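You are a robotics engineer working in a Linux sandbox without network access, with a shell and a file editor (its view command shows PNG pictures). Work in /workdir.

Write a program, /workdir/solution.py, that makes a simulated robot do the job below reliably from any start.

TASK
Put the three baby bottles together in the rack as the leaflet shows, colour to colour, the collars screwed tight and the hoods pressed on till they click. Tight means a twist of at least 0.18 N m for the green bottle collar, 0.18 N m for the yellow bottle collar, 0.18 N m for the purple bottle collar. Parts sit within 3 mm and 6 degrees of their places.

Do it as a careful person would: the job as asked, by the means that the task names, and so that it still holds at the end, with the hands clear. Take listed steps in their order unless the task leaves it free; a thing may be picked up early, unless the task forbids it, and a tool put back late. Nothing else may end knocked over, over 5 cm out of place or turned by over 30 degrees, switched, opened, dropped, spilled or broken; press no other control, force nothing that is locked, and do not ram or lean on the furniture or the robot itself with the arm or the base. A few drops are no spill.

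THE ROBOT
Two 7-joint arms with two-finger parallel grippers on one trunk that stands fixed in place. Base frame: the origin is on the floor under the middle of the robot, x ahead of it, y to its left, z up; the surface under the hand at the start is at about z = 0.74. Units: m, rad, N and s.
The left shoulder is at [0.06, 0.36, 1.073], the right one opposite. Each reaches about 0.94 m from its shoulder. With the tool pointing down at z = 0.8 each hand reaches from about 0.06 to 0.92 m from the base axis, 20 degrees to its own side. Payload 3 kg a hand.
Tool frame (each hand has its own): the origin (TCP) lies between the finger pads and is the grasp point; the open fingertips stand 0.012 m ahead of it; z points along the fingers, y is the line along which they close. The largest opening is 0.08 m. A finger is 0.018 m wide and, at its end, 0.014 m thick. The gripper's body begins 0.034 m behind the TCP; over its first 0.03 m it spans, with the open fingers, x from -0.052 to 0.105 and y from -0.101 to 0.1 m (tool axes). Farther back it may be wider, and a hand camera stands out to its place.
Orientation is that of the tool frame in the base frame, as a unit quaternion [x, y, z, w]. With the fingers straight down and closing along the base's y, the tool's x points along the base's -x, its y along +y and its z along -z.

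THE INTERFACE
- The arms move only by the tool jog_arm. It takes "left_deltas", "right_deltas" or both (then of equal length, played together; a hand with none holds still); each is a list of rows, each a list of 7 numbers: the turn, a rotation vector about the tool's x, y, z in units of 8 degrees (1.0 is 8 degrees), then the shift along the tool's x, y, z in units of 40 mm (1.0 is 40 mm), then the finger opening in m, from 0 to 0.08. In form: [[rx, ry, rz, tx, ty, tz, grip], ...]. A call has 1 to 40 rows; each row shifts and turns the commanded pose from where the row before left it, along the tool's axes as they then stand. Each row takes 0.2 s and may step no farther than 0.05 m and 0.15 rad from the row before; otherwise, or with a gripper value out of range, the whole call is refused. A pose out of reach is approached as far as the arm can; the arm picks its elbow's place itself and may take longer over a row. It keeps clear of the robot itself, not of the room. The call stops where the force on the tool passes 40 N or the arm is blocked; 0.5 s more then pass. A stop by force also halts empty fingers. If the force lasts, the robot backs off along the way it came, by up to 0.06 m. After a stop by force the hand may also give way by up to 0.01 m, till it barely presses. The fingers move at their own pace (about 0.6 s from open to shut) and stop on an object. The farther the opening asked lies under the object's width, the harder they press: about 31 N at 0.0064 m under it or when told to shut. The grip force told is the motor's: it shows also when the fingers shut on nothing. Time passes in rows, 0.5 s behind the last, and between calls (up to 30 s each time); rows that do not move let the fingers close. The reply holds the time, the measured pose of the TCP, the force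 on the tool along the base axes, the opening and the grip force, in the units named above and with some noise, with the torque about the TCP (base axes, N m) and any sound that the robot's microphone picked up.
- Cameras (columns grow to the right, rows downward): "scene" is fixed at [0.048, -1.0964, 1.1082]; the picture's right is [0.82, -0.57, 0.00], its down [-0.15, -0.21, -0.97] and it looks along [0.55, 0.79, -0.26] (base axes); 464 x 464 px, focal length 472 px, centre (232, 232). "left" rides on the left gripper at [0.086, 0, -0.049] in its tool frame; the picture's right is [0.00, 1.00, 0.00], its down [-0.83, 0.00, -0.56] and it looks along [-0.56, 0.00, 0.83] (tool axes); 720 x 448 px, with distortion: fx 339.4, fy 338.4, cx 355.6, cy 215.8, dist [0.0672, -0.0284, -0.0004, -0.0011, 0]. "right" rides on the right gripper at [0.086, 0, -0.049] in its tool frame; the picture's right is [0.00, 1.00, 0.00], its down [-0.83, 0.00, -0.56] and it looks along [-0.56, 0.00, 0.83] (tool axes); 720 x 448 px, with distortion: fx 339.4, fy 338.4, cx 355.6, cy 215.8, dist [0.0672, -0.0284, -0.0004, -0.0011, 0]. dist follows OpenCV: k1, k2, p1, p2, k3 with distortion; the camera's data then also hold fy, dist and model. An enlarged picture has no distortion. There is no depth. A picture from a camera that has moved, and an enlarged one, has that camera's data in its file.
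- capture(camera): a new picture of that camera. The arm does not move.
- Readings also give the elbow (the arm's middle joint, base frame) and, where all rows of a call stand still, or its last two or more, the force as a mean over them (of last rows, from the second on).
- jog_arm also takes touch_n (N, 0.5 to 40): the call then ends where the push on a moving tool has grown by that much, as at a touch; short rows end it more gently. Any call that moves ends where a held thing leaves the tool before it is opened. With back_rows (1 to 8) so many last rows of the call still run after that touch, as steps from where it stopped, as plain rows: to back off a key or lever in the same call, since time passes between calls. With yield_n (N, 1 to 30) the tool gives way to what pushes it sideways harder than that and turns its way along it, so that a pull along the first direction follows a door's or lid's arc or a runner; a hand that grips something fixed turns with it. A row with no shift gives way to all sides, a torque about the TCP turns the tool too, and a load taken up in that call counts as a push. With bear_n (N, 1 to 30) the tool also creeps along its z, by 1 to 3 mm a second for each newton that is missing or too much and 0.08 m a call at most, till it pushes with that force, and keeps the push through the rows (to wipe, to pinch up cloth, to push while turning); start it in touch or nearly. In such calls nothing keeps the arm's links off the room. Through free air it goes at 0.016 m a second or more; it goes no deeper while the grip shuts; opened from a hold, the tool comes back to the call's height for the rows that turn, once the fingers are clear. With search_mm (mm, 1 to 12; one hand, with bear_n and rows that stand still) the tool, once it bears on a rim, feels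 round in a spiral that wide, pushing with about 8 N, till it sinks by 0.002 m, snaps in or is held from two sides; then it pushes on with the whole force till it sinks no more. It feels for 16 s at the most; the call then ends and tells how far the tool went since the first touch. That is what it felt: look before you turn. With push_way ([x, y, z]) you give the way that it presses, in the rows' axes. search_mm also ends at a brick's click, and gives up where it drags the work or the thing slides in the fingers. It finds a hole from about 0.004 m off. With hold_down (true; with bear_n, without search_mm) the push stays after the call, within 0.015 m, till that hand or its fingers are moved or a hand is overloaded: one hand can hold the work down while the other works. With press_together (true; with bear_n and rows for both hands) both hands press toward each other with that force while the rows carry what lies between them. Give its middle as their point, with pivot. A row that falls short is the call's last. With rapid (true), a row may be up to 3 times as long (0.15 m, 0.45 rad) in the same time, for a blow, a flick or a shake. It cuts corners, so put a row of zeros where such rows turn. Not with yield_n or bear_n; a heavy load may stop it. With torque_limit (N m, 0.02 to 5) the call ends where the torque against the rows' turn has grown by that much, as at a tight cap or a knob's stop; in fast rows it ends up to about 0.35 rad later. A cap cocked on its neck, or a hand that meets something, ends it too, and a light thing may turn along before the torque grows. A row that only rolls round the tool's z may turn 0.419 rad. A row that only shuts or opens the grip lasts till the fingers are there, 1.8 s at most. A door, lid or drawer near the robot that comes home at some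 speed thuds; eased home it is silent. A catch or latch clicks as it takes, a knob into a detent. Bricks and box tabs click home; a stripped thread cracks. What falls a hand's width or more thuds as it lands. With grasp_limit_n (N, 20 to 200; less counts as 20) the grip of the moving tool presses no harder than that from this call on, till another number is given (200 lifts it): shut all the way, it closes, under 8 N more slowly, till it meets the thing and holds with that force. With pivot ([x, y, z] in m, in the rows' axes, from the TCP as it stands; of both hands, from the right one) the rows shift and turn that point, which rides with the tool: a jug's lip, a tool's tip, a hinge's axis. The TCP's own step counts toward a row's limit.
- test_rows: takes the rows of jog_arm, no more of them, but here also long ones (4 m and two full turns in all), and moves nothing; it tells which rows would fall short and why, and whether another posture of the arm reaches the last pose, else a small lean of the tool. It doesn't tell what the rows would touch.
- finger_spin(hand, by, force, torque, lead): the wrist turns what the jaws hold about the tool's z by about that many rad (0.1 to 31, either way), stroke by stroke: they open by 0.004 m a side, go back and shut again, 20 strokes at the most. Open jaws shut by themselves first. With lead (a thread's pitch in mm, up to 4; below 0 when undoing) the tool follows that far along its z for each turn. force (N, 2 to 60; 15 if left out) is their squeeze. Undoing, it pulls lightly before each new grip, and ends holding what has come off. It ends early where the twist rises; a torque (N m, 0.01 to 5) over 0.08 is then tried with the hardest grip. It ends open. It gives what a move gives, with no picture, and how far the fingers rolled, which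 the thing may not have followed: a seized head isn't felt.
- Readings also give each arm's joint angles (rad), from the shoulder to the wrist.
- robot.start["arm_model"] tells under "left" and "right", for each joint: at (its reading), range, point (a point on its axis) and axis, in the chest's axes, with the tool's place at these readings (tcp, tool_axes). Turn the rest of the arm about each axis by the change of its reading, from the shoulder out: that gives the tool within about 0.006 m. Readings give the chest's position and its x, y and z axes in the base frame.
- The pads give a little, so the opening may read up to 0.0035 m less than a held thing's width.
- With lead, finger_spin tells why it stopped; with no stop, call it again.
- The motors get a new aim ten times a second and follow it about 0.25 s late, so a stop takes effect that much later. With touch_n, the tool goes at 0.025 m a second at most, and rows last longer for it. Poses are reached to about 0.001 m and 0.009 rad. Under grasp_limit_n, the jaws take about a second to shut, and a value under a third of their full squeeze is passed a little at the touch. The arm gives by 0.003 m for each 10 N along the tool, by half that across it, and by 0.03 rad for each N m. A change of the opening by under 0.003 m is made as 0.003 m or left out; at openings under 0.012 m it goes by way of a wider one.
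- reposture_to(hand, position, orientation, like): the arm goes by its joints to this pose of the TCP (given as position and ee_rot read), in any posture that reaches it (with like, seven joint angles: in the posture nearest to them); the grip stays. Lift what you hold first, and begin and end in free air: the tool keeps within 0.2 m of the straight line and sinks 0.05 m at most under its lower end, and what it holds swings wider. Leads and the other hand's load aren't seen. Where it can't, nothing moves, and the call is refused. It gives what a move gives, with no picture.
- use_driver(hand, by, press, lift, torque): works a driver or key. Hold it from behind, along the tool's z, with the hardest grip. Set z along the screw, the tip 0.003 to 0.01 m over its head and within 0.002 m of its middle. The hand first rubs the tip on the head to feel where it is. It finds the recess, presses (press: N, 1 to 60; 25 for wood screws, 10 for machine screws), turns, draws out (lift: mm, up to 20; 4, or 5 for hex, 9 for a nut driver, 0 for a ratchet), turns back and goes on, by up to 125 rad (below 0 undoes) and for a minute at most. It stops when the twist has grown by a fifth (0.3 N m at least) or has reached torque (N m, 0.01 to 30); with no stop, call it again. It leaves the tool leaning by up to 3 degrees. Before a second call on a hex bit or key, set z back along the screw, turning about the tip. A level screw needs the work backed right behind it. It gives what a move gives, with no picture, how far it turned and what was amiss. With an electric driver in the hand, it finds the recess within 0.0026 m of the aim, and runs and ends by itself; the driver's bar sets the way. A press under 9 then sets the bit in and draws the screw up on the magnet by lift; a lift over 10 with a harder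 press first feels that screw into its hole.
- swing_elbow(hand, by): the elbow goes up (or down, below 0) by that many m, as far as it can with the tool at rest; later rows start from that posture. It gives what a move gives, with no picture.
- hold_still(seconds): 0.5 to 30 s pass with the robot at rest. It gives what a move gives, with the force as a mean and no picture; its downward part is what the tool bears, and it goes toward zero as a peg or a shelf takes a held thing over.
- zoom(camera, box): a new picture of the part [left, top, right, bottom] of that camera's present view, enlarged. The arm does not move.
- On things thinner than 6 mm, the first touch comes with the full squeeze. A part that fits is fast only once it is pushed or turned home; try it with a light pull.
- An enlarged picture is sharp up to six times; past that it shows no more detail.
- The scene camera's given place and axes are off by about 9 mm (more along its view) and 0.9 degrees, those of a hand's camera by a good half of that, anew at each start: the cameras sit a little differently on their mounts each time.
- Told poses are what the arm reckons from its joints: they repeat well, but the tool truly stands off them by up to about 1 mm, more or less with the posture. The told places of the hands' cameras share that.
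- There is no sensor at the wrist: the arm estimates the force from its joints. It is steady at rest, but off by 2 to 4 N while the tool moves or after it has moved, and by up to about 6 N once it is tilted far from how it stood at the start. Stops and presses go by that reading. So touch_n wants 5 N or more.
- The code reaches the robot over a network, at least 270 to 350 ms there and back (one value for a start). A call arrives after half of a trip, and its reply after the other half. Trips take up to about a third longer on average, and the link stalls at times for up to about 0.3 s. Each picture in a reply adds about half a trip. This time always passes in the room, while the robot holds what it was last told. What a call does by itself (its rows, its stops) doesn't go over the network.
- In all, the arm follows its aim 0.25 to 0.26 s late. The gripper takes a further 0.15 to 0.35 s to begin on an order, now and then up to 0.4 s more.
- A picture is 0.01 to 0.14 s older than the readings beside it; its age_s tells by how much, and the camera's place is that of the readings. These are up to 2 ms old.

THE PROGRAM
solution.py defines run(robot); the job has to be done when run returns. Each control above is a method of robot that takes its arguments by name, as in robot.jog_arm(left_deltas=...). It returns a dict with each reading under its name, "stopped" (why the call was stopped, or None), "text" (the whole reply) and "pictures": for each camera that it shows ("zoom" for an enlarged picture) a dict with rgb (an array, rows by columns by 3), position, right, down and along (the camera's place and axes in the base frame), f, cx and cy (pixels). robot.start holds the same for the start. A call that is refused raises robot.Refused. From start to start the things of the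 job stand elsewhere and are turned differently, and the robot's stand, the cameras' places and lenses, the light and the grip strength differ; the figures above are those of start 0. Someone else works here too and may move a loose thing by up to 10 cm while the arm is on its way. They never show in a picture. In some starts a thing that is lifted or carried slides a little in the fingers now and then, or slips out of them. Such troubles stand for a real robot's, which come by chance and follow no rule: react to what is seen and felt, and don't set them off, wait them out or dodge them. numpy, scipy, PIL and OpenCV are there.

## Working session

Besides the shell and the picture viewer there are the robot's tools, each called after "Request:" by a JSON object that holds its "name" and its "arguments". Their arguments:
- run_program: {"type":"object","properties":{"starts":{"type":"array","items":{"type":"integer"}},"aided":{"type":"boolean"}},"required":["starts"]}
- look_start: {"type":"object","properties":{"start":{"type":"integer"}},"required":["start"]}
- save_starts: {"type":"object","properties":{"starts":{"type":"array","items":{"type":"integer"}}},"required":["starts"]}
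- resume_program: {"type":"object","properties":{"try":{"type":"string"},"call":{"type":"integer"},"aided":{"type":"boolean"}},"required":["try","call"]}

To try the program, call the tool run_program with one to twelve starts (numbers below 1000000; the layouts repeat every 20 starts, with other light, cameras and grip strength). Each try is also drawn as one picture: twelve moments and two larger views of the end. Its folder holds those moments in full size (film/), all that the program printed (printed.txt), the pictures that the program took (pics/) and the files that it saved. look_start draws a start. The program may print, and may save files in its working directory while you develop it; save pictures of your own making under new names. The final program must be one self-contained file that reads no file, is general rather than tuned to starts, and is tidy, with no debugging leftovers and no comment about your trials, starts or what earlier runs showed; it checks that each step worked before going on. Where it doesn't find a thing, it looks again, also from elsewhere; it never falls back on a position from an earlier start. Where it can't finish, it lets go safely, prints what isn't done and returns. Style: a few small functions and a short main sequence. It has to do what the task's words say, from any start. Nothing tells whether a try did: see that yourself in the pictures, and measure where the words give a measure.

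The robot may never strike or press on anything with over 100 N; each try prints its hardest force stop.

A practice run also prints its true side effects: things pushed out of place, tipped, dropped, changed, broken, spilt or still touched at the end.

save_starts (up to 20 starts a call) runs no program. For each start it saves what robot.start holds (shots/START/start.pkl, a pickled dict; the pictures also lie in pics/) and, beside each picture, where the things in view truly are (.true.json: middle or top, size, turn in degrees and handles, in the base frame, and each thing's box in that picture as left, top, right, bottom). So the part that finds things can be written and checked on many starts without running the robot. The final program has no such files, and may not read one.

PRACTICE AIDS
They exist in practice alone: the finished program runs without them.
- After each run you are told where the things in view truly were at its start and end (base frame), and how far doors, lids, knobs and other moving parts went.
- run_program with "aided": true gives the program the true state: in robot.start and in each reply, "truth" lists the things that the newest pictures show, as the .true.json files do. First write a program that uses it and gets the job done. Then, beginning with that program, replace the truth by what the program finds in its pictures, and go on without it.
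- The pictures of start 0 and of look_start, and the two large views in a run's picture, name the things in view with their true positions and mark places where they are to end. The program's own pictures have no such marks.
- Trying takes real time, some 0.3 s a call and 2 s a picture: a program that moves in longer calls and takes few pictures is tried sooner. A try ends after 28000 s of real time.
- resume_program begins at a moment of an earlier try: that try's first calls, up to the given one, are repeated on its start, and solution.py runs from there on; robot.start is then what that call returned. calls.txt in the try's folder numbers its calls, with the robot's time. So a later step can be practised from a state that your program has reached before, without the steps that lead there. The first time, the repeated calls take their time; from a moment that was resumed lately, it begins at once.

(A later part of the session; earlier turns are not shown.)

```bash
cd /workdir && ./mk.sh && wc -l src/*.py && cat src/10_head.py src/50_arm.py
```

```text
1729 solution.py
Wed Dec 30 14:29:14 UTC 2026
   52 src/10_head.py
   84 src/20_shapes.py
  169 src/30_views.py
  174 src/40_find.py
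  207 src/50_arm.py
  228 src/60_plan.py
  197 src/70_job.py
  457 src/80_steps.py
   88 src/90_main.py
 1656 total
"""Assemble three baby bottles in their rack, in the order of the leaflet.

The hand cameras find every part by its colour and outline. The hand nearer to
the rack does all the fitting; the other one passes over what is out of its reach.
Lengths are in m and angles in rad, except in the drawings, which are in mm.
"""
import heapq
from collections import Counter
from contextlib import suppress
from dataclasses import dataclass, field, replace
from functools import cache
from itertools import permutations, product

import cv2
import numpy as np
from scipy.ndimage import gaussian_filter1d, maximum_filter1d
from scipy.spatial.transform import Rotation

MM, DEG = 0.001, np.pi / 180
TABLE = 0.74
COLOURS = ("green", "yellow", "purple")


# ---------------------------------------------------------------- geometry

def shift(x=0.0, y=0.0, z=0.0):
    pose = np.eye(4)
    pose[:3, 3] = x, y, z
    return pose


def turn(x=0.0, y=0.0, z=0.0):
    pose = np.eye(4)
    pose[:3, :3] = Rotation.from_rotvec([x, y, z]).as_matrix()
    return pose


def moved(pose, points):
    return np.asarray(points) @ pose[:3, :3].T + pose[:3, 3]


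def heading(vector):
    return np.arctan2(vector[1], vector[0])


def wrapped(angle, period=2 * np.pi):
    return (angle + period / 2) % period - period / 2


def ramp(value, zero, one):
    return np.clip((value - zero) / (one - zero), 0, 1)



# ---------------------------------------------------------------- the arms
# A stance is (x, y, z, yaw, tilt, bank) of the tool. With the angles at 0 the fingers point down and the
# camera is on the robot's side. Tilt swings the fingers away from the camera; bank lifts one of them.

UP = np.array([0, 0, 1.0, 0, 0, 0])
HIGH = TABLE + 0.38  # above everything on the table
WIDE_OPEN = 0.08


class Trouble(Exception):
    """A step didn't work as it should."""


class Dropped(Trouble):
    """A held part left the fingers."""


class FellShort(Trouble):
    """An arm didn't get all the way."""


def stance_at(place, yaw, tilt=0.0):
    return np.array([*place, yaw, tilt, 0])


def tool_pose(stance):
    pose = shift(*stance[:3])
    pose[:3, :3] = Rotation.from_euler("ZXY", [stance[3], stance[5], np.pi - stance[4]]).as_matrix()
    return pose


def stance_of(tool, near_yaw=0.0):
    yaw = near_yaw + wrapped(heading(tool[:3, 1]) - np.pi / 2 - near_yaw)
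    return np.array([*tool[:3, 3], yaw, np.arctan2(-tool[2, 0], -tool[2, 2]), np.arcsin(tool[2, 1])])


class Arm:
    def __init__(self, robot, name):
        self.robot, self.name, self.side = robot, name, 1 if name == "left" else -1
        model = robot.start["arm_model"][name]
        self.shoulder, self.roll_range = np.add(robot.start["chest position"], model["point"][0]), model["range"][6]
        self.home, self.posture = stance_at((0.36, self.side * 0.58, HIGH), 0), list(map(float, model["at"]))
        self.reply, self.opening, self.eye = robot.start, WIDE_OPEN, Eye()
        self.hold, self.clicked = None, False

    def read(self, what):
        return np.array(self.reply[f"{self.name}_{what}"])

    def grips(self):
        return self.read("gripper_width") > 0.003 and self.read("gripper_force") > 1.5

    def tool(self):
        return shift(*self.read("position")) @ turn(*Rotation.from_quat(self.read("ee_rot")).as_rotvec())

    def stance(self):
        tool = self.tool()
        return stance_of(tool, heading(tool[:3, 3] - self.shoulder) + self.side * self.read("joint angles")[6])

    def yaw_range(self, position):
        """Between which yaws the wrist can roll with the tool at a position."""
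        rolls = np.sort(self.side * np.array(self.roll_range)) + [0.2, -0.2]
        return heading(position[:3] - self.shoulder) + rolls

    def strain(self, stance):
        """How awkward a stance is by the arm's stretch and sweep and the wrist's roll and bend; infinite out of reach."""
        tool = tool_pose(stance)
        flange = moved(tool, [0, 0, -0.207]) - self.shoulder
        across = flange - flange @ tool[:3, 2] * tool[:3, 2]
        wrist = flange - 0.088 * across / np.linalg.norm(across)
        span, bearing = np.linalg.norm(wrist), heading(flange)
        low, high = self.yaw_range(flange + self.shoulder)
        if not (0.213 < span < 0.715 and low < stance[3] < high):
            return np.inf
        forearm = np.arccos((span ** 2 + 0.0476) / (0.786 * span)) - np.arcsin(wrist[2] / span) + 12 * DEG
        bend = np.arctan2(-tool[2, 2], tool[:2, 2] @ [np.cos(bearing), np.sin(bearing)]) - forearm
        return (30 * max(0, span - 0.69, 0.235 - span) + 2 * max(0, -self.side * bearing - 0.7)
                + 0.15 * abs(stance[3] - bearing) + 8 * max(0, -18 * DEG - bend))

    def rows(self, stances, step, spin):
        tool, last, rows = self.tool(), self.stance(), []
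        for goal in stances:
            change = goal - last
            count = int(np.ceil(max(np.linalg.norm(change[:3]) / step, np.linalg.norm(change[3:]) / spin, 1)))
            for share in np.arange(1, count + 1) / count:
                after = tool_pose(last + share * change)
                row = np.linalg.inv(tool) @ after
                rows.append([*Rotation.from_matrix(row[:3, :3]).as_rotvec() / (8 * DEG), *row[:3, 3] / 0.04])
                tool = after
            last = goal
        return rows

    def deltas(self, rows):
        return {f"{self.name}_deltas": [[*map(float, row), float(self.opening)] for row in rows]}

    def reaches(self, *stances):
        return "fall short" not in self.robot.test_rows(**self.deltas(self.rows(stances, 0.2, 0.6)))["text"]

    def jog(self, rows, **options):
        """Play rows; tells whether they ran to their end."""
        for first in range(0, len(rows), 40):
            self.reply = self.robot.jog_arm(**self.deltas(rows[first:first + 40]), **options)
            self.clicked |= "snap" in self.reply["text"]
            if self.hold:
                self.hold.part.pose = self.tool() @ self.hold.grip
                if not self.grips():
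                    raise Dropped(f"the {self.hold.part} left the fingers")
            if self.reply["stopped"]:
                return False
        return True

    def move(self, *stances):
        """Go through stances in free air."""
        for _ in range(3):
            if not self.jog(self.rows(stances, 0.048, 0.125)):
                raise Trouble(f"the {self.name} arm was stopped: {self.reply['stopped']}")
            error = self.stance() - stances[-1]
            if np.linalg.norm(error[:3]) < 3 * MM and np.linalg.norm(error[3:]) < DEG:
                return
            stances = stances[-1:]
        raise FellShort(f"the {self.name} arm fell short")

    def wound_up(self):
        """Whether the shoulder has crept towards its end, or the wrist has flipped over."""
        joints = self.read("joint angles")
        return max(abs(joints[[0, 2]])) > (2.8 if self.hold else 2.2) or (abs(joints[4]) > 2.1 and joints[5] < 0)

    def unwind(self):
        """If the arm is wound up, rise; if it stays so, go home into the posture of the start."""
        with suppress(FellShort):
            if self.wound_up():
                LOG("rise", self.name, self.read("joint angles"), self.read("position") * 1000)
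                self.move(self.stance() + UP * (HIGH - self.stance()[2]))
        with suppress(self.robot.Refused):
            if self.wound_up():
                LOG("unwind", self.name, self.read("joint angles"), self.read("position") * 1000)
                self.reply = self.robot.reposture_to(hand=self.name, position=self.home[:3].tolist(),
                                                     orientation=[0, 1, 0, 0], like=self.posture)

    def slide(self, steps, **options):
        """Shift the tool by some short vectors of the base frame, one to a row."""
        return self.jog([[0, 0, 0, *step / 0.04] for step in steps @ self.tool()[:3, :3]], **options)

    def nudge(self, vector, step=0.02, **options):
        count = int(np.ceil(max(np.linalg.norm(vector) / step, 1)))
        return self.slide(np.tile(vector, (count, 1)) / count, **options)

    def roll(self, angle, step=0.4, **options):
        """Turn the tool about its own axis, clockwise as seen from above."""
        count = int(np.ceil(max(abs(angle) / step, 1)))
        return self.jog([[0, 0, angle / count / (8 * DEG), 0, 0, 0]] * count, **options)

    def twist(self, step):
        """Roll on in four steps; tells the mean torque against that, with the reading's bias."""
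        readings = []
        for _ in range(4):
            self.roll(step)
            readings.append(self.read("moment")[2])
        return np.mean(readings)

    def wait(self, rows=1, **options):
        return self.jog([[0] * 6] * rows, **options)

    def ease_off(self):
        """Rise until the tool no longer pushes down."""
        for _ in range(5):
            push = self.read("ft_force")[2]
            if push > 4:
                self.nudge([0, 0, push / 2800])

    def bear_down(self, push):
        """Sink or rise until the tool pushes down with about a force."""
        for _ in range(4):
            lack = push - self.read("ft_force")[2]
            if abs(lack) > 2.5:
                self.nudge([0, 0, -np.clip(lack / 3300, -3 * MM, 2.4 * MM)], step=0.6 * MM)

    def shut(self, opening=0.0, squeeze=200):
        """Close the jaws; tells how wide they stay on something, in mm."""
        if opening:
            self.open(opening + 7 * MM)
        self.opening = opening
        if not self.wait(grasp_limit_n=squeeze):
            self.wait()
        return self.grips() * float(self.read("gripper_width")) / MM

    def open(self, opening):
        self.hold, self.opening = None, opening
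        self.wait()

    def release(self, opening, dip=0.0):
        """Open the jaws without dragging a part that a fingertip rests on. A dip frees a rim from the pads' ribs."""
        with suppress(Dropped):
            self.ease_off()
        self.open(min(opening, self.read("gripper_width") + 6 * MM))
        self.slide(np.outer([dip, 0, -dip - 4 * MM], self.tool()[:3, 2]))
        self.open(opening)

    def let_go(self, opening, dip=0.0):
        """Open the jaws and draw them away, first along the fingers."""
        self.release(opening, dip)
        self.slide(np.array([-0.013 * self.tool()[:3, 2]] * 2 + [[0, 0, 0.013]] * 2))

    def look(self):
        picture = self.robot.capture(camera=self.name)["pictures"][self.name]
        return View(picture, self.eye, self.tool(), float(self.read("gripper_width")))
```

```bash
cd /workdir && cat src/80_steps.py
```

```text
# ---------------------------------------------------------------- taking parts and putting them down

NEARBY = 0.15  # within which one part may keep the hand from another


def follow(part, view):
    """Refine the place of a resting part; tells whether it is still about there."""
    seen = replace(part)
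    fit([view], {seen: freedom(seen)}, (14, 8, 4, 2))
    LOG("follow", seen, view)
    if agreement(seen, [view]) < 0.45 or np.linalg.norm(seen.middle() - part.middle()) > 0.012:
        return False
    part.pose = shift(z=max(0, TABLE - seen.corners()[:, 2].min())) @ seen.pose if part.askew else seen.pose
    return True


def sight(arm, view, grip, spread):
    """The held part's pose in the tool frame as a picture makes it look, and how well the picture bears it out."""
    seen = replace(arm.hold.part, pose=arm.tool() @ grip)
    fit([view], {seen: (arm.tool(), np.multiply(spread, [MM, MM, MM, DEG, DEG, DEG]))}, (20, 12, 6, 3, 2))
    LOG("sight", seen, view)
    return np.linalg.inv(arm.tool()) @ seen.pose, view.support(seen)[0]


def check_grip(arm, view):
    """Follow any slide of the held part in the fingers since they shut."""
    hold, slanted = arm.hold, abs(upright_tilt(arm.hold.grip)) > 10 * DEG
    before, sharpness = hold.sight
    now, support = sight(arm, view, before, (2 * slanted, 0, 4, 0, 3 * slanted, 0))
    slid, lead = now @ np.linalg.inv(before) @ hold.grip, [0, 0, HANDLING[hold.part.kind].lead * MM]
    LOG("grip", arm, slid, hold.grip, support, sharpness)
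    if support > 0.5 * sharpness and np.linalg.norm(moved(slid, lead) - moved(hold.grip, lead)) > 1.3 * MM:
        hold.grip, hold.part.pose = slid, arm.tool() @ slid


def take(bench, hold):
    """From just above a part, go down and shut the jaws on it."""
    arm, handling = hold.arm, HANDLING[hold.part.kind]
    bench.tried.append(tool_pose(hold.stance))
    arm.move(stance_of(shift(z=0.037) @ bench.tried[-1] @ shift(z=-handling.run_in * MM), hold.stance[3]))
    for back in (handling.run_in * MM, 0):
        if not arm.nudge(moved(bench.tried[-1], [0, 0, -back]) - arm.read("position"), step=5 * MM, touch_n=9):
            arm.ease_off()
            break
    arrived = arm.read("position")[2] < hold.stance[2] + 2.5 * MM
    width = arm.shut(handling.closing * MM, handling.squeeze) if arrived else 0
    LOG("picked", hold, arm)
    if not hold.widths[0] < width < hold.widths[1]:
        arm.let_go(hold.opening)
        bench.lose(hold.part)
        raise Trouble(f"the jaws didn't get hold of the {hold.part}")
    miss = np.linalg.inv(arm.tool()) @ tool_pose(hold.stance)
    arm.hold = replace(hold, grip=shift(miss[0, 3], 0, miss[2, 3]) @ turn(y=miss[0, 2]) @ hold.grip)


def pick(bench, hold):
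    """Look at a part from just above its hold, take it and lift it."""
    arm, part, expected = hold.arm, hold.part, hold.part.pose
    arm.opening = hold.opening
    bench.travel(arm, hold.stance + UP * HOVER)
    view = arm.look()
    if not follow(part, view):
        bench.lose(part)
    bench.review([view])
    stance = stance_of(part.pose @ np.linalg.inv(expected) @ tool_pose(hold.stance), hold.stance[3])
    if part not in bench.loose or np.linalg.norm(stance[:3] - hold.stance[:3]) > 0.015:
        raise Trouble(f"the {part} isn't where it was")
    if not bench.relief(without=part).clearance(stance + UP * 1.5 * MM, hold.opening):
        bench.tried.append(tool_pose(stance))
        raise Trouble(f"something is in the way of the {part}")
    take(bench, replace(hold, stance=stance))
    if hold.fits and arm is bench.fitter and not HANDLING[part.kind].soft:
        arm.hold.sight = sight(arm, arm.look(), arm.hold.grip, (2, 0.5, 3, 0.5, 3, part.kind == "ring"))
    arm.nudge([0, 0, 0.025], step=0.01)


def free_spots(bench, relief, arm, shun):
    """Places among the things on the table, with room around them, that this arm and the fitter reach; the best first."""
    spots = np.array(list(product(np.arange(0.3, 0.9, 0.02), np.arange(-0.8, 0.8, 0.02))))
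    inside = bench.inside(spots)
    spans = np.array([np.linalg.norm(spots - each.shoulder[:2], axis=1) for each in (arm, bench.fitter)])
    cost = 0.15 * np.sum(ramp(abs(spans - 0.52), 0.13, 0.43), axis=0) - np.minimum(relief.room(spots), 0.1)
    cost += 0.5 * sum(np.linalg.norm(spots - part.middle()[:2], axis=1) < NEARBY + 0.02 for part in shun)
    cost += 0.02 * np.linalg.norm(spots - bench.rack.middle()[:2], axis=1) + 0.02 * ramp(inside, 0.04, 0) + (inside < -0.005)
    for _ in range(12):
        best = spots[cost.argmin()]
        cost[np.linalg.norm(spots - best, axis=1) < 0.05] = np.inf
        yield best


def at_rest(hold, spot, yaw):
    """A held part as it will lie or stand once it has been let go at a spot."""
    ideal = put_down_tilts(hold.part.kind, hold.grip)[0]
    return replace(hold.part, askew=False, pose=tool_pose(lowered(hold.part.kind, hold.grip, ideal, spot, yaw)) @ hold.grip)


def ways_to_put_down(bench, hold, shun):
    """Stances in which to leave a held part so that the fitter can take it as it needs, the best first."""
    kind, ways = hold.part.kind, []
    relief = Relief([thing for thing in bench.things() if thing is not hold.part] + bench.finished_bottles())
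    tilt = put_down_tilts(kind, hold.grip)[1]
    for count, spot in enumerate(free_spots(bench, relief, hold.arm, shun)):
        stances = [lowered(kind, hold.grip, tilt, spot, yaw) for yaw in np.arange(0, 360, 30) * DEG]
        for way in ranked([replace(hold, cost=0.1 * count, stance=stance) for stance in stances], relief):
            placed = at_rest(hold, spot, way.stance[3])
            if relief.has_room(placed):
                ways.append(way)
                way.cost += next((then.cost for then in grasps(bench.fitter, placed, relief, True)), 10)
                if kind not in ("ring", "straw"):
                    break
        if count >= 4 and any(way.cost < 10 for way in ways):
            break
    return sorted(ways)


def put_down(bench, arm, shun=()):
    """Leave the held part on the table, away from some others, or else where it was taken; see that it stays behind."""
    hold, part = arm.hold, arm.hold.part
    stance = (first_in_reach(ways_to_put_down(bench, hold, shun)) or hold).stance
    bench.travel(arm, stance + UP * 0.015)
    arm.nudge(stance[:3] - [0, 0, 2.5 * MM] - arm.read("position"), step=2.5 * MM, touch_n=6)
    LOG("passed", hold, arm)
    arm.let_go(hold.opening, HANDLING[part.kind].dip * MM)
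    part.pose, part.askew = at_rest(hold, part.middle()[:2], stance[3]).pose, False
    view = arm.look()
    if not follow(part, view):
        if arm.shut(squeeze=20):
            arm.hold = hold
            raise Trouble(f"the {part} clings to a finger")
        bench.lose(part)
        bench.review([view])


def rake_out(bench, part):
    """Draw a part that no hold fits towards free space, with the shut fingertips behind its highest place or on it."""
    pulls, relief, corners = round_piece((60, 0)), bench.relief(without=part), part.corners()
    spot = np.array([*corners[corners[:, 2] > part.top() - 3 * MM, :2].mean(axis=0), TABLE + 0.052])
    ends = spot + pulls
    pull = pulls[np.argmax(2 * np.minimum(Relief(bench.fixtures).room(ends), 0.08) + relief.room(ends)
                           + 3 * np.minimum(bench.inside(ends), 0.02))]
    ways = sorted(Hold(abs(tilt * DEG) - 6 * back, None, 0, (), False, arm=arm,
                       stance=stance_at(spot - back * pull, yaw * DEG, tilt * DEG))
                  for back, tilt, yaw, arm in product((0, 0.15, 0.3, 0.45), range(-45, 46, 15), range(0, 360, 15), bench.arms))
    way = first_in_reach(ranked(ways, relief))
    if not way:
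        raise Trouble(f"there is no way to get at the {part}")
    arm, way.arm.opening = way.arm, 0
    bench.travel(arm, way.stance + UP * (part.top() - TABLE - 0.02))
    bench.lose(part)
    arm.nudge(way.stance[:3] - arm.read("position"), step=2.5 * MM, touch_n=6)
    LOG("rake", str(part), arm.name, arm.read("position") * 1000, np.degrees(way.stance[3:]), way.cost, arm.read("ft_force"))
    arm.nudge(pull, step=4 * MM, bear_n=5)
    arm.nudge([0, 0, 0.04])


def pass_over(bench, parts):
    """Put one of some parts where the fitter can take it as it needs. If none can be taken, clear the way to one."""
    def holds(part, *away):
        return heapq.merge(*(grasps(arm, part, bench.relief(part, *away), False, bench.tried) for arm in bench.arms))

    bench.park()
    hold = first_in_reach(*map(holds, parts))
    if hold:
        pick(bench, hold)
        return put_down(bench, hold.arm)
    part = parts[0]
    neighbours = [other for other in bench.loose if 0 < np.linalg.norm(other.middle() - part.middle()) < NEARBY]
    blocking = [other for other in neighbours if any(holds(part, other))] or neighbours
    hold = any(holds(part, *neighbours)) and first_in_reach(*map(holds, blocking))
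    if not hold:
        return rake_out(bench, part)
    pick(bench, hold)
    put_down(bench, hold.arm, shun=[part])


def make_room(bench):
    """Move those parts away from the rack that will be much harder to get at once it is full."""
    def least_cost(part, others):
        relief = Relief(others)
        return next((hold.cost for hold in heapq.merge(*(grasps(arm, part, relief) for arm in bench.arms))), np.inf)

    for part in list(bench.loose):
        beside = abs(moved(np.linalg.inv(bench.rack.pose), part.middle()))
        if part.kind != "bottle" and part in bench.loose and np.all(beside[:2] < (0.14, 0.3)) and not bench.under(part):
            later = [other for other in bench.loose if other is not part and ORDER.index(other.kind) >= ORDER.index(part.kind)]
            then = least_cost(part, bench.fixtures + bench.finished_bottles() + later)
            if then > 1.8 and then > 1 + least_cost(part, [thing for thing in bench.things() if thing is not part]):
                pass_over(bench, [part])


# ---------------------------------------------------------------- fitting parts

def fitting_stance(hold, seat, foot, yaw):
    """The stance with the held part upright over a seat, its foot so many mm above the bottle's."""
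    lead, stance = HANDLING[hold.part.kind].lead, stance_at((0, 0, 0), yaw, upright_tilt(hold.grip))
    stance[:3] = moved(seat, [0, 0, (foot + lead) * MM]) - moved(tool_pose(stance) @ hold.grip, [0, 0, lead * MM])
    return stance


def fitting_yaws(bench, hold):
    if hold.part.kind != "ring":
        return np.arange(0, 360, 15) * DEG
    handles = heading((tool_pose(np.zeros(6)) @ hold.grip)[:3, 0])
    return heading(bench.rack.pose[:3, 1]) - handles + np.array([0, np.pi])


def upright_on(seat, part, foot):
    """The pose of a part upright over a seat and turned as it is, its foot so many mm above the bottle's."""
    return shift(*moved(seat, [0, 0, foot * MM])) @ turn(z=heading(part.pose[:3, 0]))


def way_to(part, seat, foot):
    """The shift that brings a part over a seat, its foot so many mm above the bottle's."""
    lead = HANDLING[part.kind].lead
    return moved(seat, [0, 0, (foot + lead) * MM]) - moved(part.pose, [0, 0, lead * MM])


def aim(bench, colour, view):
    """Bring a bottle's place up to date by what shows on top of it, or by the rack; tells whether that is as expected."""
    stack = bench.stacks[colour]
    mark = [bench.rack, *(part for part in stack if part.kind in ("bottle", "straw", "teat"))][-1]
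    seen = replace(mark, kind="capped teat" if len(stack) > 4 else "seated straw" if len(stack) == 3 else mark.kind)
    fit([view], {seen: (shift(*mark.middle()), np.array([4 * MM, 4 * MM, 0, 0, 0, 0]))}, (14, 8, 4, 2))
    support, share = view.support(seen)
    LOG("aim", replace(seen, kind=mark.kind), view, (seen.pose - mark.pose)[:3, 3], support, share)
    expected = support > (0.18 if mark.kind == "bottle" else 0.5)
    if expected and share > 0.55 and mark is not bench.rack:
        bench.move_seat(colour, seen.pose @ np.linalg.inv(mark.pose))
    return share < 0.2 or (expected and np.linalg.norm(seen.pose - mark.pose) < (3 if mark is bench.rack else 9) * MM)


def line_up(arm, seat):
    """Bring the held part to just above where it meets the bottle."""
    part = arm.hold.part
    for above, step in ((7, 5 * MM), (3.5, 2 * MM)):
        if not arm.nudge(way_to(part, seat, HANDLING[part.kind].entry + above), step, touch_n=9):
            break
    LOG("entry", part, arm, way_to(part, seat, HANDLING[part.kind].entry))


def insert(arm, seat):
    """Lower the held part into its place, in small circles where it tends to catch; tells whether it got there."""
    part, handling = arm.hold.part, HANDLING[arm.hold.part.kind]
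    for sway in (handling.sway, handling.sway, 2.2, 2.2):
        way = way_to(part, seat, handling.seat - 3)
        heights = np.linspace(0, way[2], int(np.clip(-way[2] / MM / (0.45 if sway else 2.5), 2, 39)) + 1)[1:]
        radii, angles = sway * MM * ramp(heights - way[2], 4 * MM, 6.5 * MM), np.arange(len(heights)) * 60 * DEG
        path = np.column_stack([way[0] + radii * np.cos(angles), way[1] + radii * np.sin(angles), heights])
        arm.slide(np.diff(path, axis=0, prepend=0), touch_n=10)
        LOG("depth", part, arm, way_to(part, seat, handling.seat))
        if way_to(part, seat, handling.seat)[2] > -handling.leeway * MM:
            return True
        if way_to(part, seat, handling.seat - 3)[2] - way[2] < 2 * MM:
            line_up(arm, seat)
    return False


def press_on(arm):
    """Press the held hood down, harder and harder; tells whether it clicked."""
    arm.clicked = False
    arm.nudge([0, 0, -0.018], step=2 * MM, touch_n=6)
    for push in (22, 26, 30):
        if not arm.clicked:
            arm.wait(8, bear_n=push, grasp_limit_n=push)
    for _ in range(3):
        if not arm.clicked:
            arm.nudge([0, 0, -1.2 * MM])
    return arm.clicked


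def inspect(bench, part, colour, view):
    """Measure a part just fitted, and by it the bottle's axis; tells whether the part sits in its place."""
    seen = replace(part)
    fit([view], {seen: (part.pose, np.array([MM, MM, 0, 0, 0, (part.kind == "ring") * 5 * DEG]))}, (8, 4, 2))
    off = (seen.pose - part.pose)[:3, 3]
    LOG("inspect", seen, view, off)
    support = view.support(seen)[0]
    sits = support > 0.25 and np.linalg.norm(off) < (4 if part.kind == "straw" else 2.5) * MM
    if part.kind not in ("ring", "straw") and (sits or support > 0.7):
        bench.move_seat(colour, shift(*off * 0.7))
    if sits:
        part.pose = upright_on(bench.seats[colour], seen, HANDLING[part.kind].seat)
    return sits


def settle(bench, colour):
    """Fit the part that the fitter holds right over a bottle, let go and see that it sits.

    A collar or a hood may have taken hold of the bottle, so it is never carried away again."""
    arm, seat, home = bench.fitter, bench.seats[colour], False
    hold, part, handling = arm.hold, arm.hold.part, HANDLING[arm.hold.part.kind]
    with suppress(Dropped):
        line_up(arm, seat)
        home = press_on(arm) if part.kind == "hood" else insert(arm, seat)
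        if not home and part.kind not in ("collar", "hood"):
            arm.nudge(way_to(part, seat, handling.entry + 15) * [0, 0, 1])
            raise Trouble(f"the {part} doesn't go into its place")
        if not home and part.kind == "collar":
            arm.nudge(way_to(part, seat, handling.seat), step=2 * MM, touch_n=6)
    bench.tried.append(arm.tool())
    arm.let_go(hold.opening, handling.dip * MM)
    part.pose = upright_on(seat, part, handling.seat)
    if not (home and (inspect(bench, part, colour, arm.look()) or part.kind == "hood")):
        raise Trouble(f"the {part} doesn't sit in its place")
    bench.loose.remove(part)
    bench.stacks[colour].append(part)
    bench.tried.clear()


def put_on(bench, colour):
    """Carry the part in the fitter's hand to a bottle, take aim and fit it."""
    arm, stack = bench.fitter, bench.stacks[colour]
    hold, handling = arm.hold, HANDLING[arm.hold.part.kind]
    for last_look in (False, True):
        seat, relief = bench.seats[colour], Relief([thing for thing in bench.things() if thing not in stack + [hold.part]])
        stances = [fitting_stance(hold, seat, handling.seat, yaw) for yaw in fitting_yaws(bench, hold)]
        way = first_in_reach(ranked([replace(hold, cost=0, stance=stance) for stance in stances], relief))
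        if not way:
            raise Trouble(f"the {hold.part} can't be brought to the rack in this hold")
        over = (max(thing.top() for thing in stack + [bench.rack]) - seat[2, 3]) / MM + 22
        over -= handling.lead if hold.part.kind == "ring" else 0
        bench.travel(arm, fitting_stance(hold, seat, over, way.stance[3]))
        view = arm.look()
        if hold.sight and not last_look:
            check_grip(arm, view)
        view.hide(hold.part)
        if aim(bench, colour, view) or last_look:
            break
        bench.follow_rack()
    arm.move(fitting_stance(hold, bench.seats[colour], over - 10, way.stance[3]))
    settle(bench, colour)


# ---------------------------------------------------------------- screwing

ENOUGH_TWIST = 0.3  # N m, well over what is asked
TIGHT_FOOT, COLLAR_OPENING = 104 * MM, 0.058


def unseat_collar(bench, colour, reason):
    """Count a collar as lying loose on its bottle, so that it is taken and seated anew."""
    collar = bench.stacks[colour].pop()
    collar.pose = upright_on(bench.seats[colour], collar, HANDLING["collar"].seat)
    bench.loose.append(collar)
    raise Trouble(f"the {collar} {reason}")


def reach_collar(bench, colour, turning):
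    """Bring the open jaws round the upper step of a collar, with room in the wrist to turn so far; tells the room."""
    arm, collar = bench.fitter, bench.stacks[colour][-1]
    place = np.array([*bench.seats[colour][:2, 3], collar.pose[2, 3] + 26.5 * MM])
    low, high = arm.yaw_range(place)
    stance = stance_at(place, min(high, max(arm.stance()[3], low + turning)))
    if np.linalg.norm(arm.stance()[:3] - place) > 0.015:
        arm.opening = COLLAR_OPENING
        bench.travel(arm, stance + UP * 0.045)
    else:
        arm.roll(arm.stance()[3] - stance[3])
    arm.move(stance + UP * 2 * MM)
    arm.nudge(place - arm.read("position"), step=2 * MM)
    return arm.stance()[3] - low


def grip_collar(bench, colour):
    if not 39 < bench.fitter.shut() < 49:
        bench.fitter.let_go(COLLAR_OPENING)
        unseat_collar(bench, colour, "can't be gripped to turn it")


def thread_left(bench, colour):
    return bench.stacks[colour][-1].pose[2, 3] - bench.seats[colour][2, 3] - TIGHT_FOOT


def end_stroke(bench, colour):
    """Let go of a collar, and tell its height by touching its top with the fingertips."""
    arm, collar = bench.fitter, bench.stacks[colour][-1]
    arm.release(0.05)
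    arm.nudge(moved(collar.pose, [0, 0, 0.036]) - arm.read("position"))
    arm.open(0.036)
    arm.nudge([0, 0, -0.012], step=2 * MM, touch_n=8)
    collar.pose[2, 3] = min(collar.pose[2, 3], arm.read("position")[2] - 0.032)
    LOG("gauge", colour, "left %.1f" % (thread_left(bench, colour) / MM), arm.read("position") * 1000, arm.read("ft_force"))
    arm.opening = COLLAR_OPENING
    arm.nudge([0, 0, 3 * MM])


def run_down(bench, colour):
    """One stroke of the wrist, with the bottle pressed into the rack to hold it."""
    arm, room = bench.fitter, reach_collar(bench, colour, 2 * np.pi)
    grip_collar(bench, colour)
    for _ in range(4):
        arm.bear_down(18)
        arm.roll(room / 4)
    LOG("stroke", colour, arm, arm.stance()[3] + room, [], thread_left(bench, colour) / MM)
    end_stroke(bench, colour)


def final_twist(bench, colour, side):
    """Turn a collar on in small steps, pressing the bottle ever harder down and to one side of its hole.

    Tells whether the collar has borne enough twist."""
    arm, aside, twists = bench.fitter, side * bench.rack.pose[:3, 1] * 0.5 * MM, [0.0]
    room = reach_collar(bench, colour, 2 * np.pi) - 40 * DEG
    idle = np.mean([arm.twist(5 * DEG), arm.twist(5 * DEG)])
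    grip_collar(bench, colour)
    before = arm.stance()[3]
    while np.mean(twists[-2:]) < ENOUGH_TWIST and len(twists) * 32 * DEG < room:
        arm.bear_down(min(20 + 2 * len(twists), 28))
        arm.nudge(aside)
        twists.append(arm.twist(8 * DEG) - idle)
        LOG("twist", "idle %.2f: %.2f" % (idle, twists[-1]), arm.read("position") * 1000, arm.read("ft_force"))
    arm.nudge(-aside * (len(twists) - 1))
    LOG("stroke", colour, arm, before, twists[-2:], thread_left(bench, colour) / MM)
    end_stroke(bench, colour)
    return np.mean(twists[-2:]) >= ENOUGH_TWIST


def screw_tight(bench, colour):
    """Turn a collar down its thread and tight."""
    for _ in range(5):
        if thread_left(bench, colour) > 1.3 * MM:
            run_down(bench, colour)
    side = (-1) ** len(bench.tight)
    tight = final_twist(bench, colour, side) or final_twist(bench, colour, -side)
    if thread_left(bench, colour) > 3 * MM:
        unseat_collar(bench, colour, "doesn't go down its thread")
    if not tight:
        raise Trouble(f"the {colour} collar doesn't get tight")


def handle_angle(bench, colour):
    """By how much the handles of a bottle are turned off the rack's length, anticlockwise; its collar has to be down."""
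    arm, ring = bench.fitter, bench.stacks[colour][1]
    bench.travel(arm, stance_at(moved(bench.seats[colour], [0, 0, 0.2]), arm.stance()[3]))
    view = arm.look()
    if not aim(bench, colour, view):
        unseat_collar(bench, colour, "hasn't gone down its thread")
    poses = [bench.seats[colour] @ shift(z=HANDLING["ring"].seat * MM) @ turn(z=yaw) for yaw in np.arange(0, 180, 6) * DEG]
    ring.pose = max(poses, key=lambda pose: np.sum(view.edges(replace(ring, pose=pose), 6)[3]))
    fit([view], {ring: (ring.pose, np.array([MM, MM, 0, 0, 0, 5 * DEG]))}, (8, 4, 2))
    LOG("handles", ring, view)
    return wrapped(heading(ring.pose[:3, 0]) - heading(bench.rack.pose[:3, 1]), np.pi)


def align_handles(bench, colour):
    """Turn the whole bottle by its collar, in the tightening sense, until the handles lie along the rack."""
    for _ in range(4):
        angle = handle_angle(bench, colour)
        if abs(angle) < 2.5 * DEG:
            return
        reach_collar(bench, colour, angle % np.pi + 40 * DEG)
        grip_collar(bench, colour)
        bench.fitter.roll(angle % np.pi - 0.5 * DEG, step=0.2)
        bench.fitter.let_go(COLLAR_OPENING)
    raise Trouble(f"the handles of the {colour} bottle don't lie along the rack")
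```

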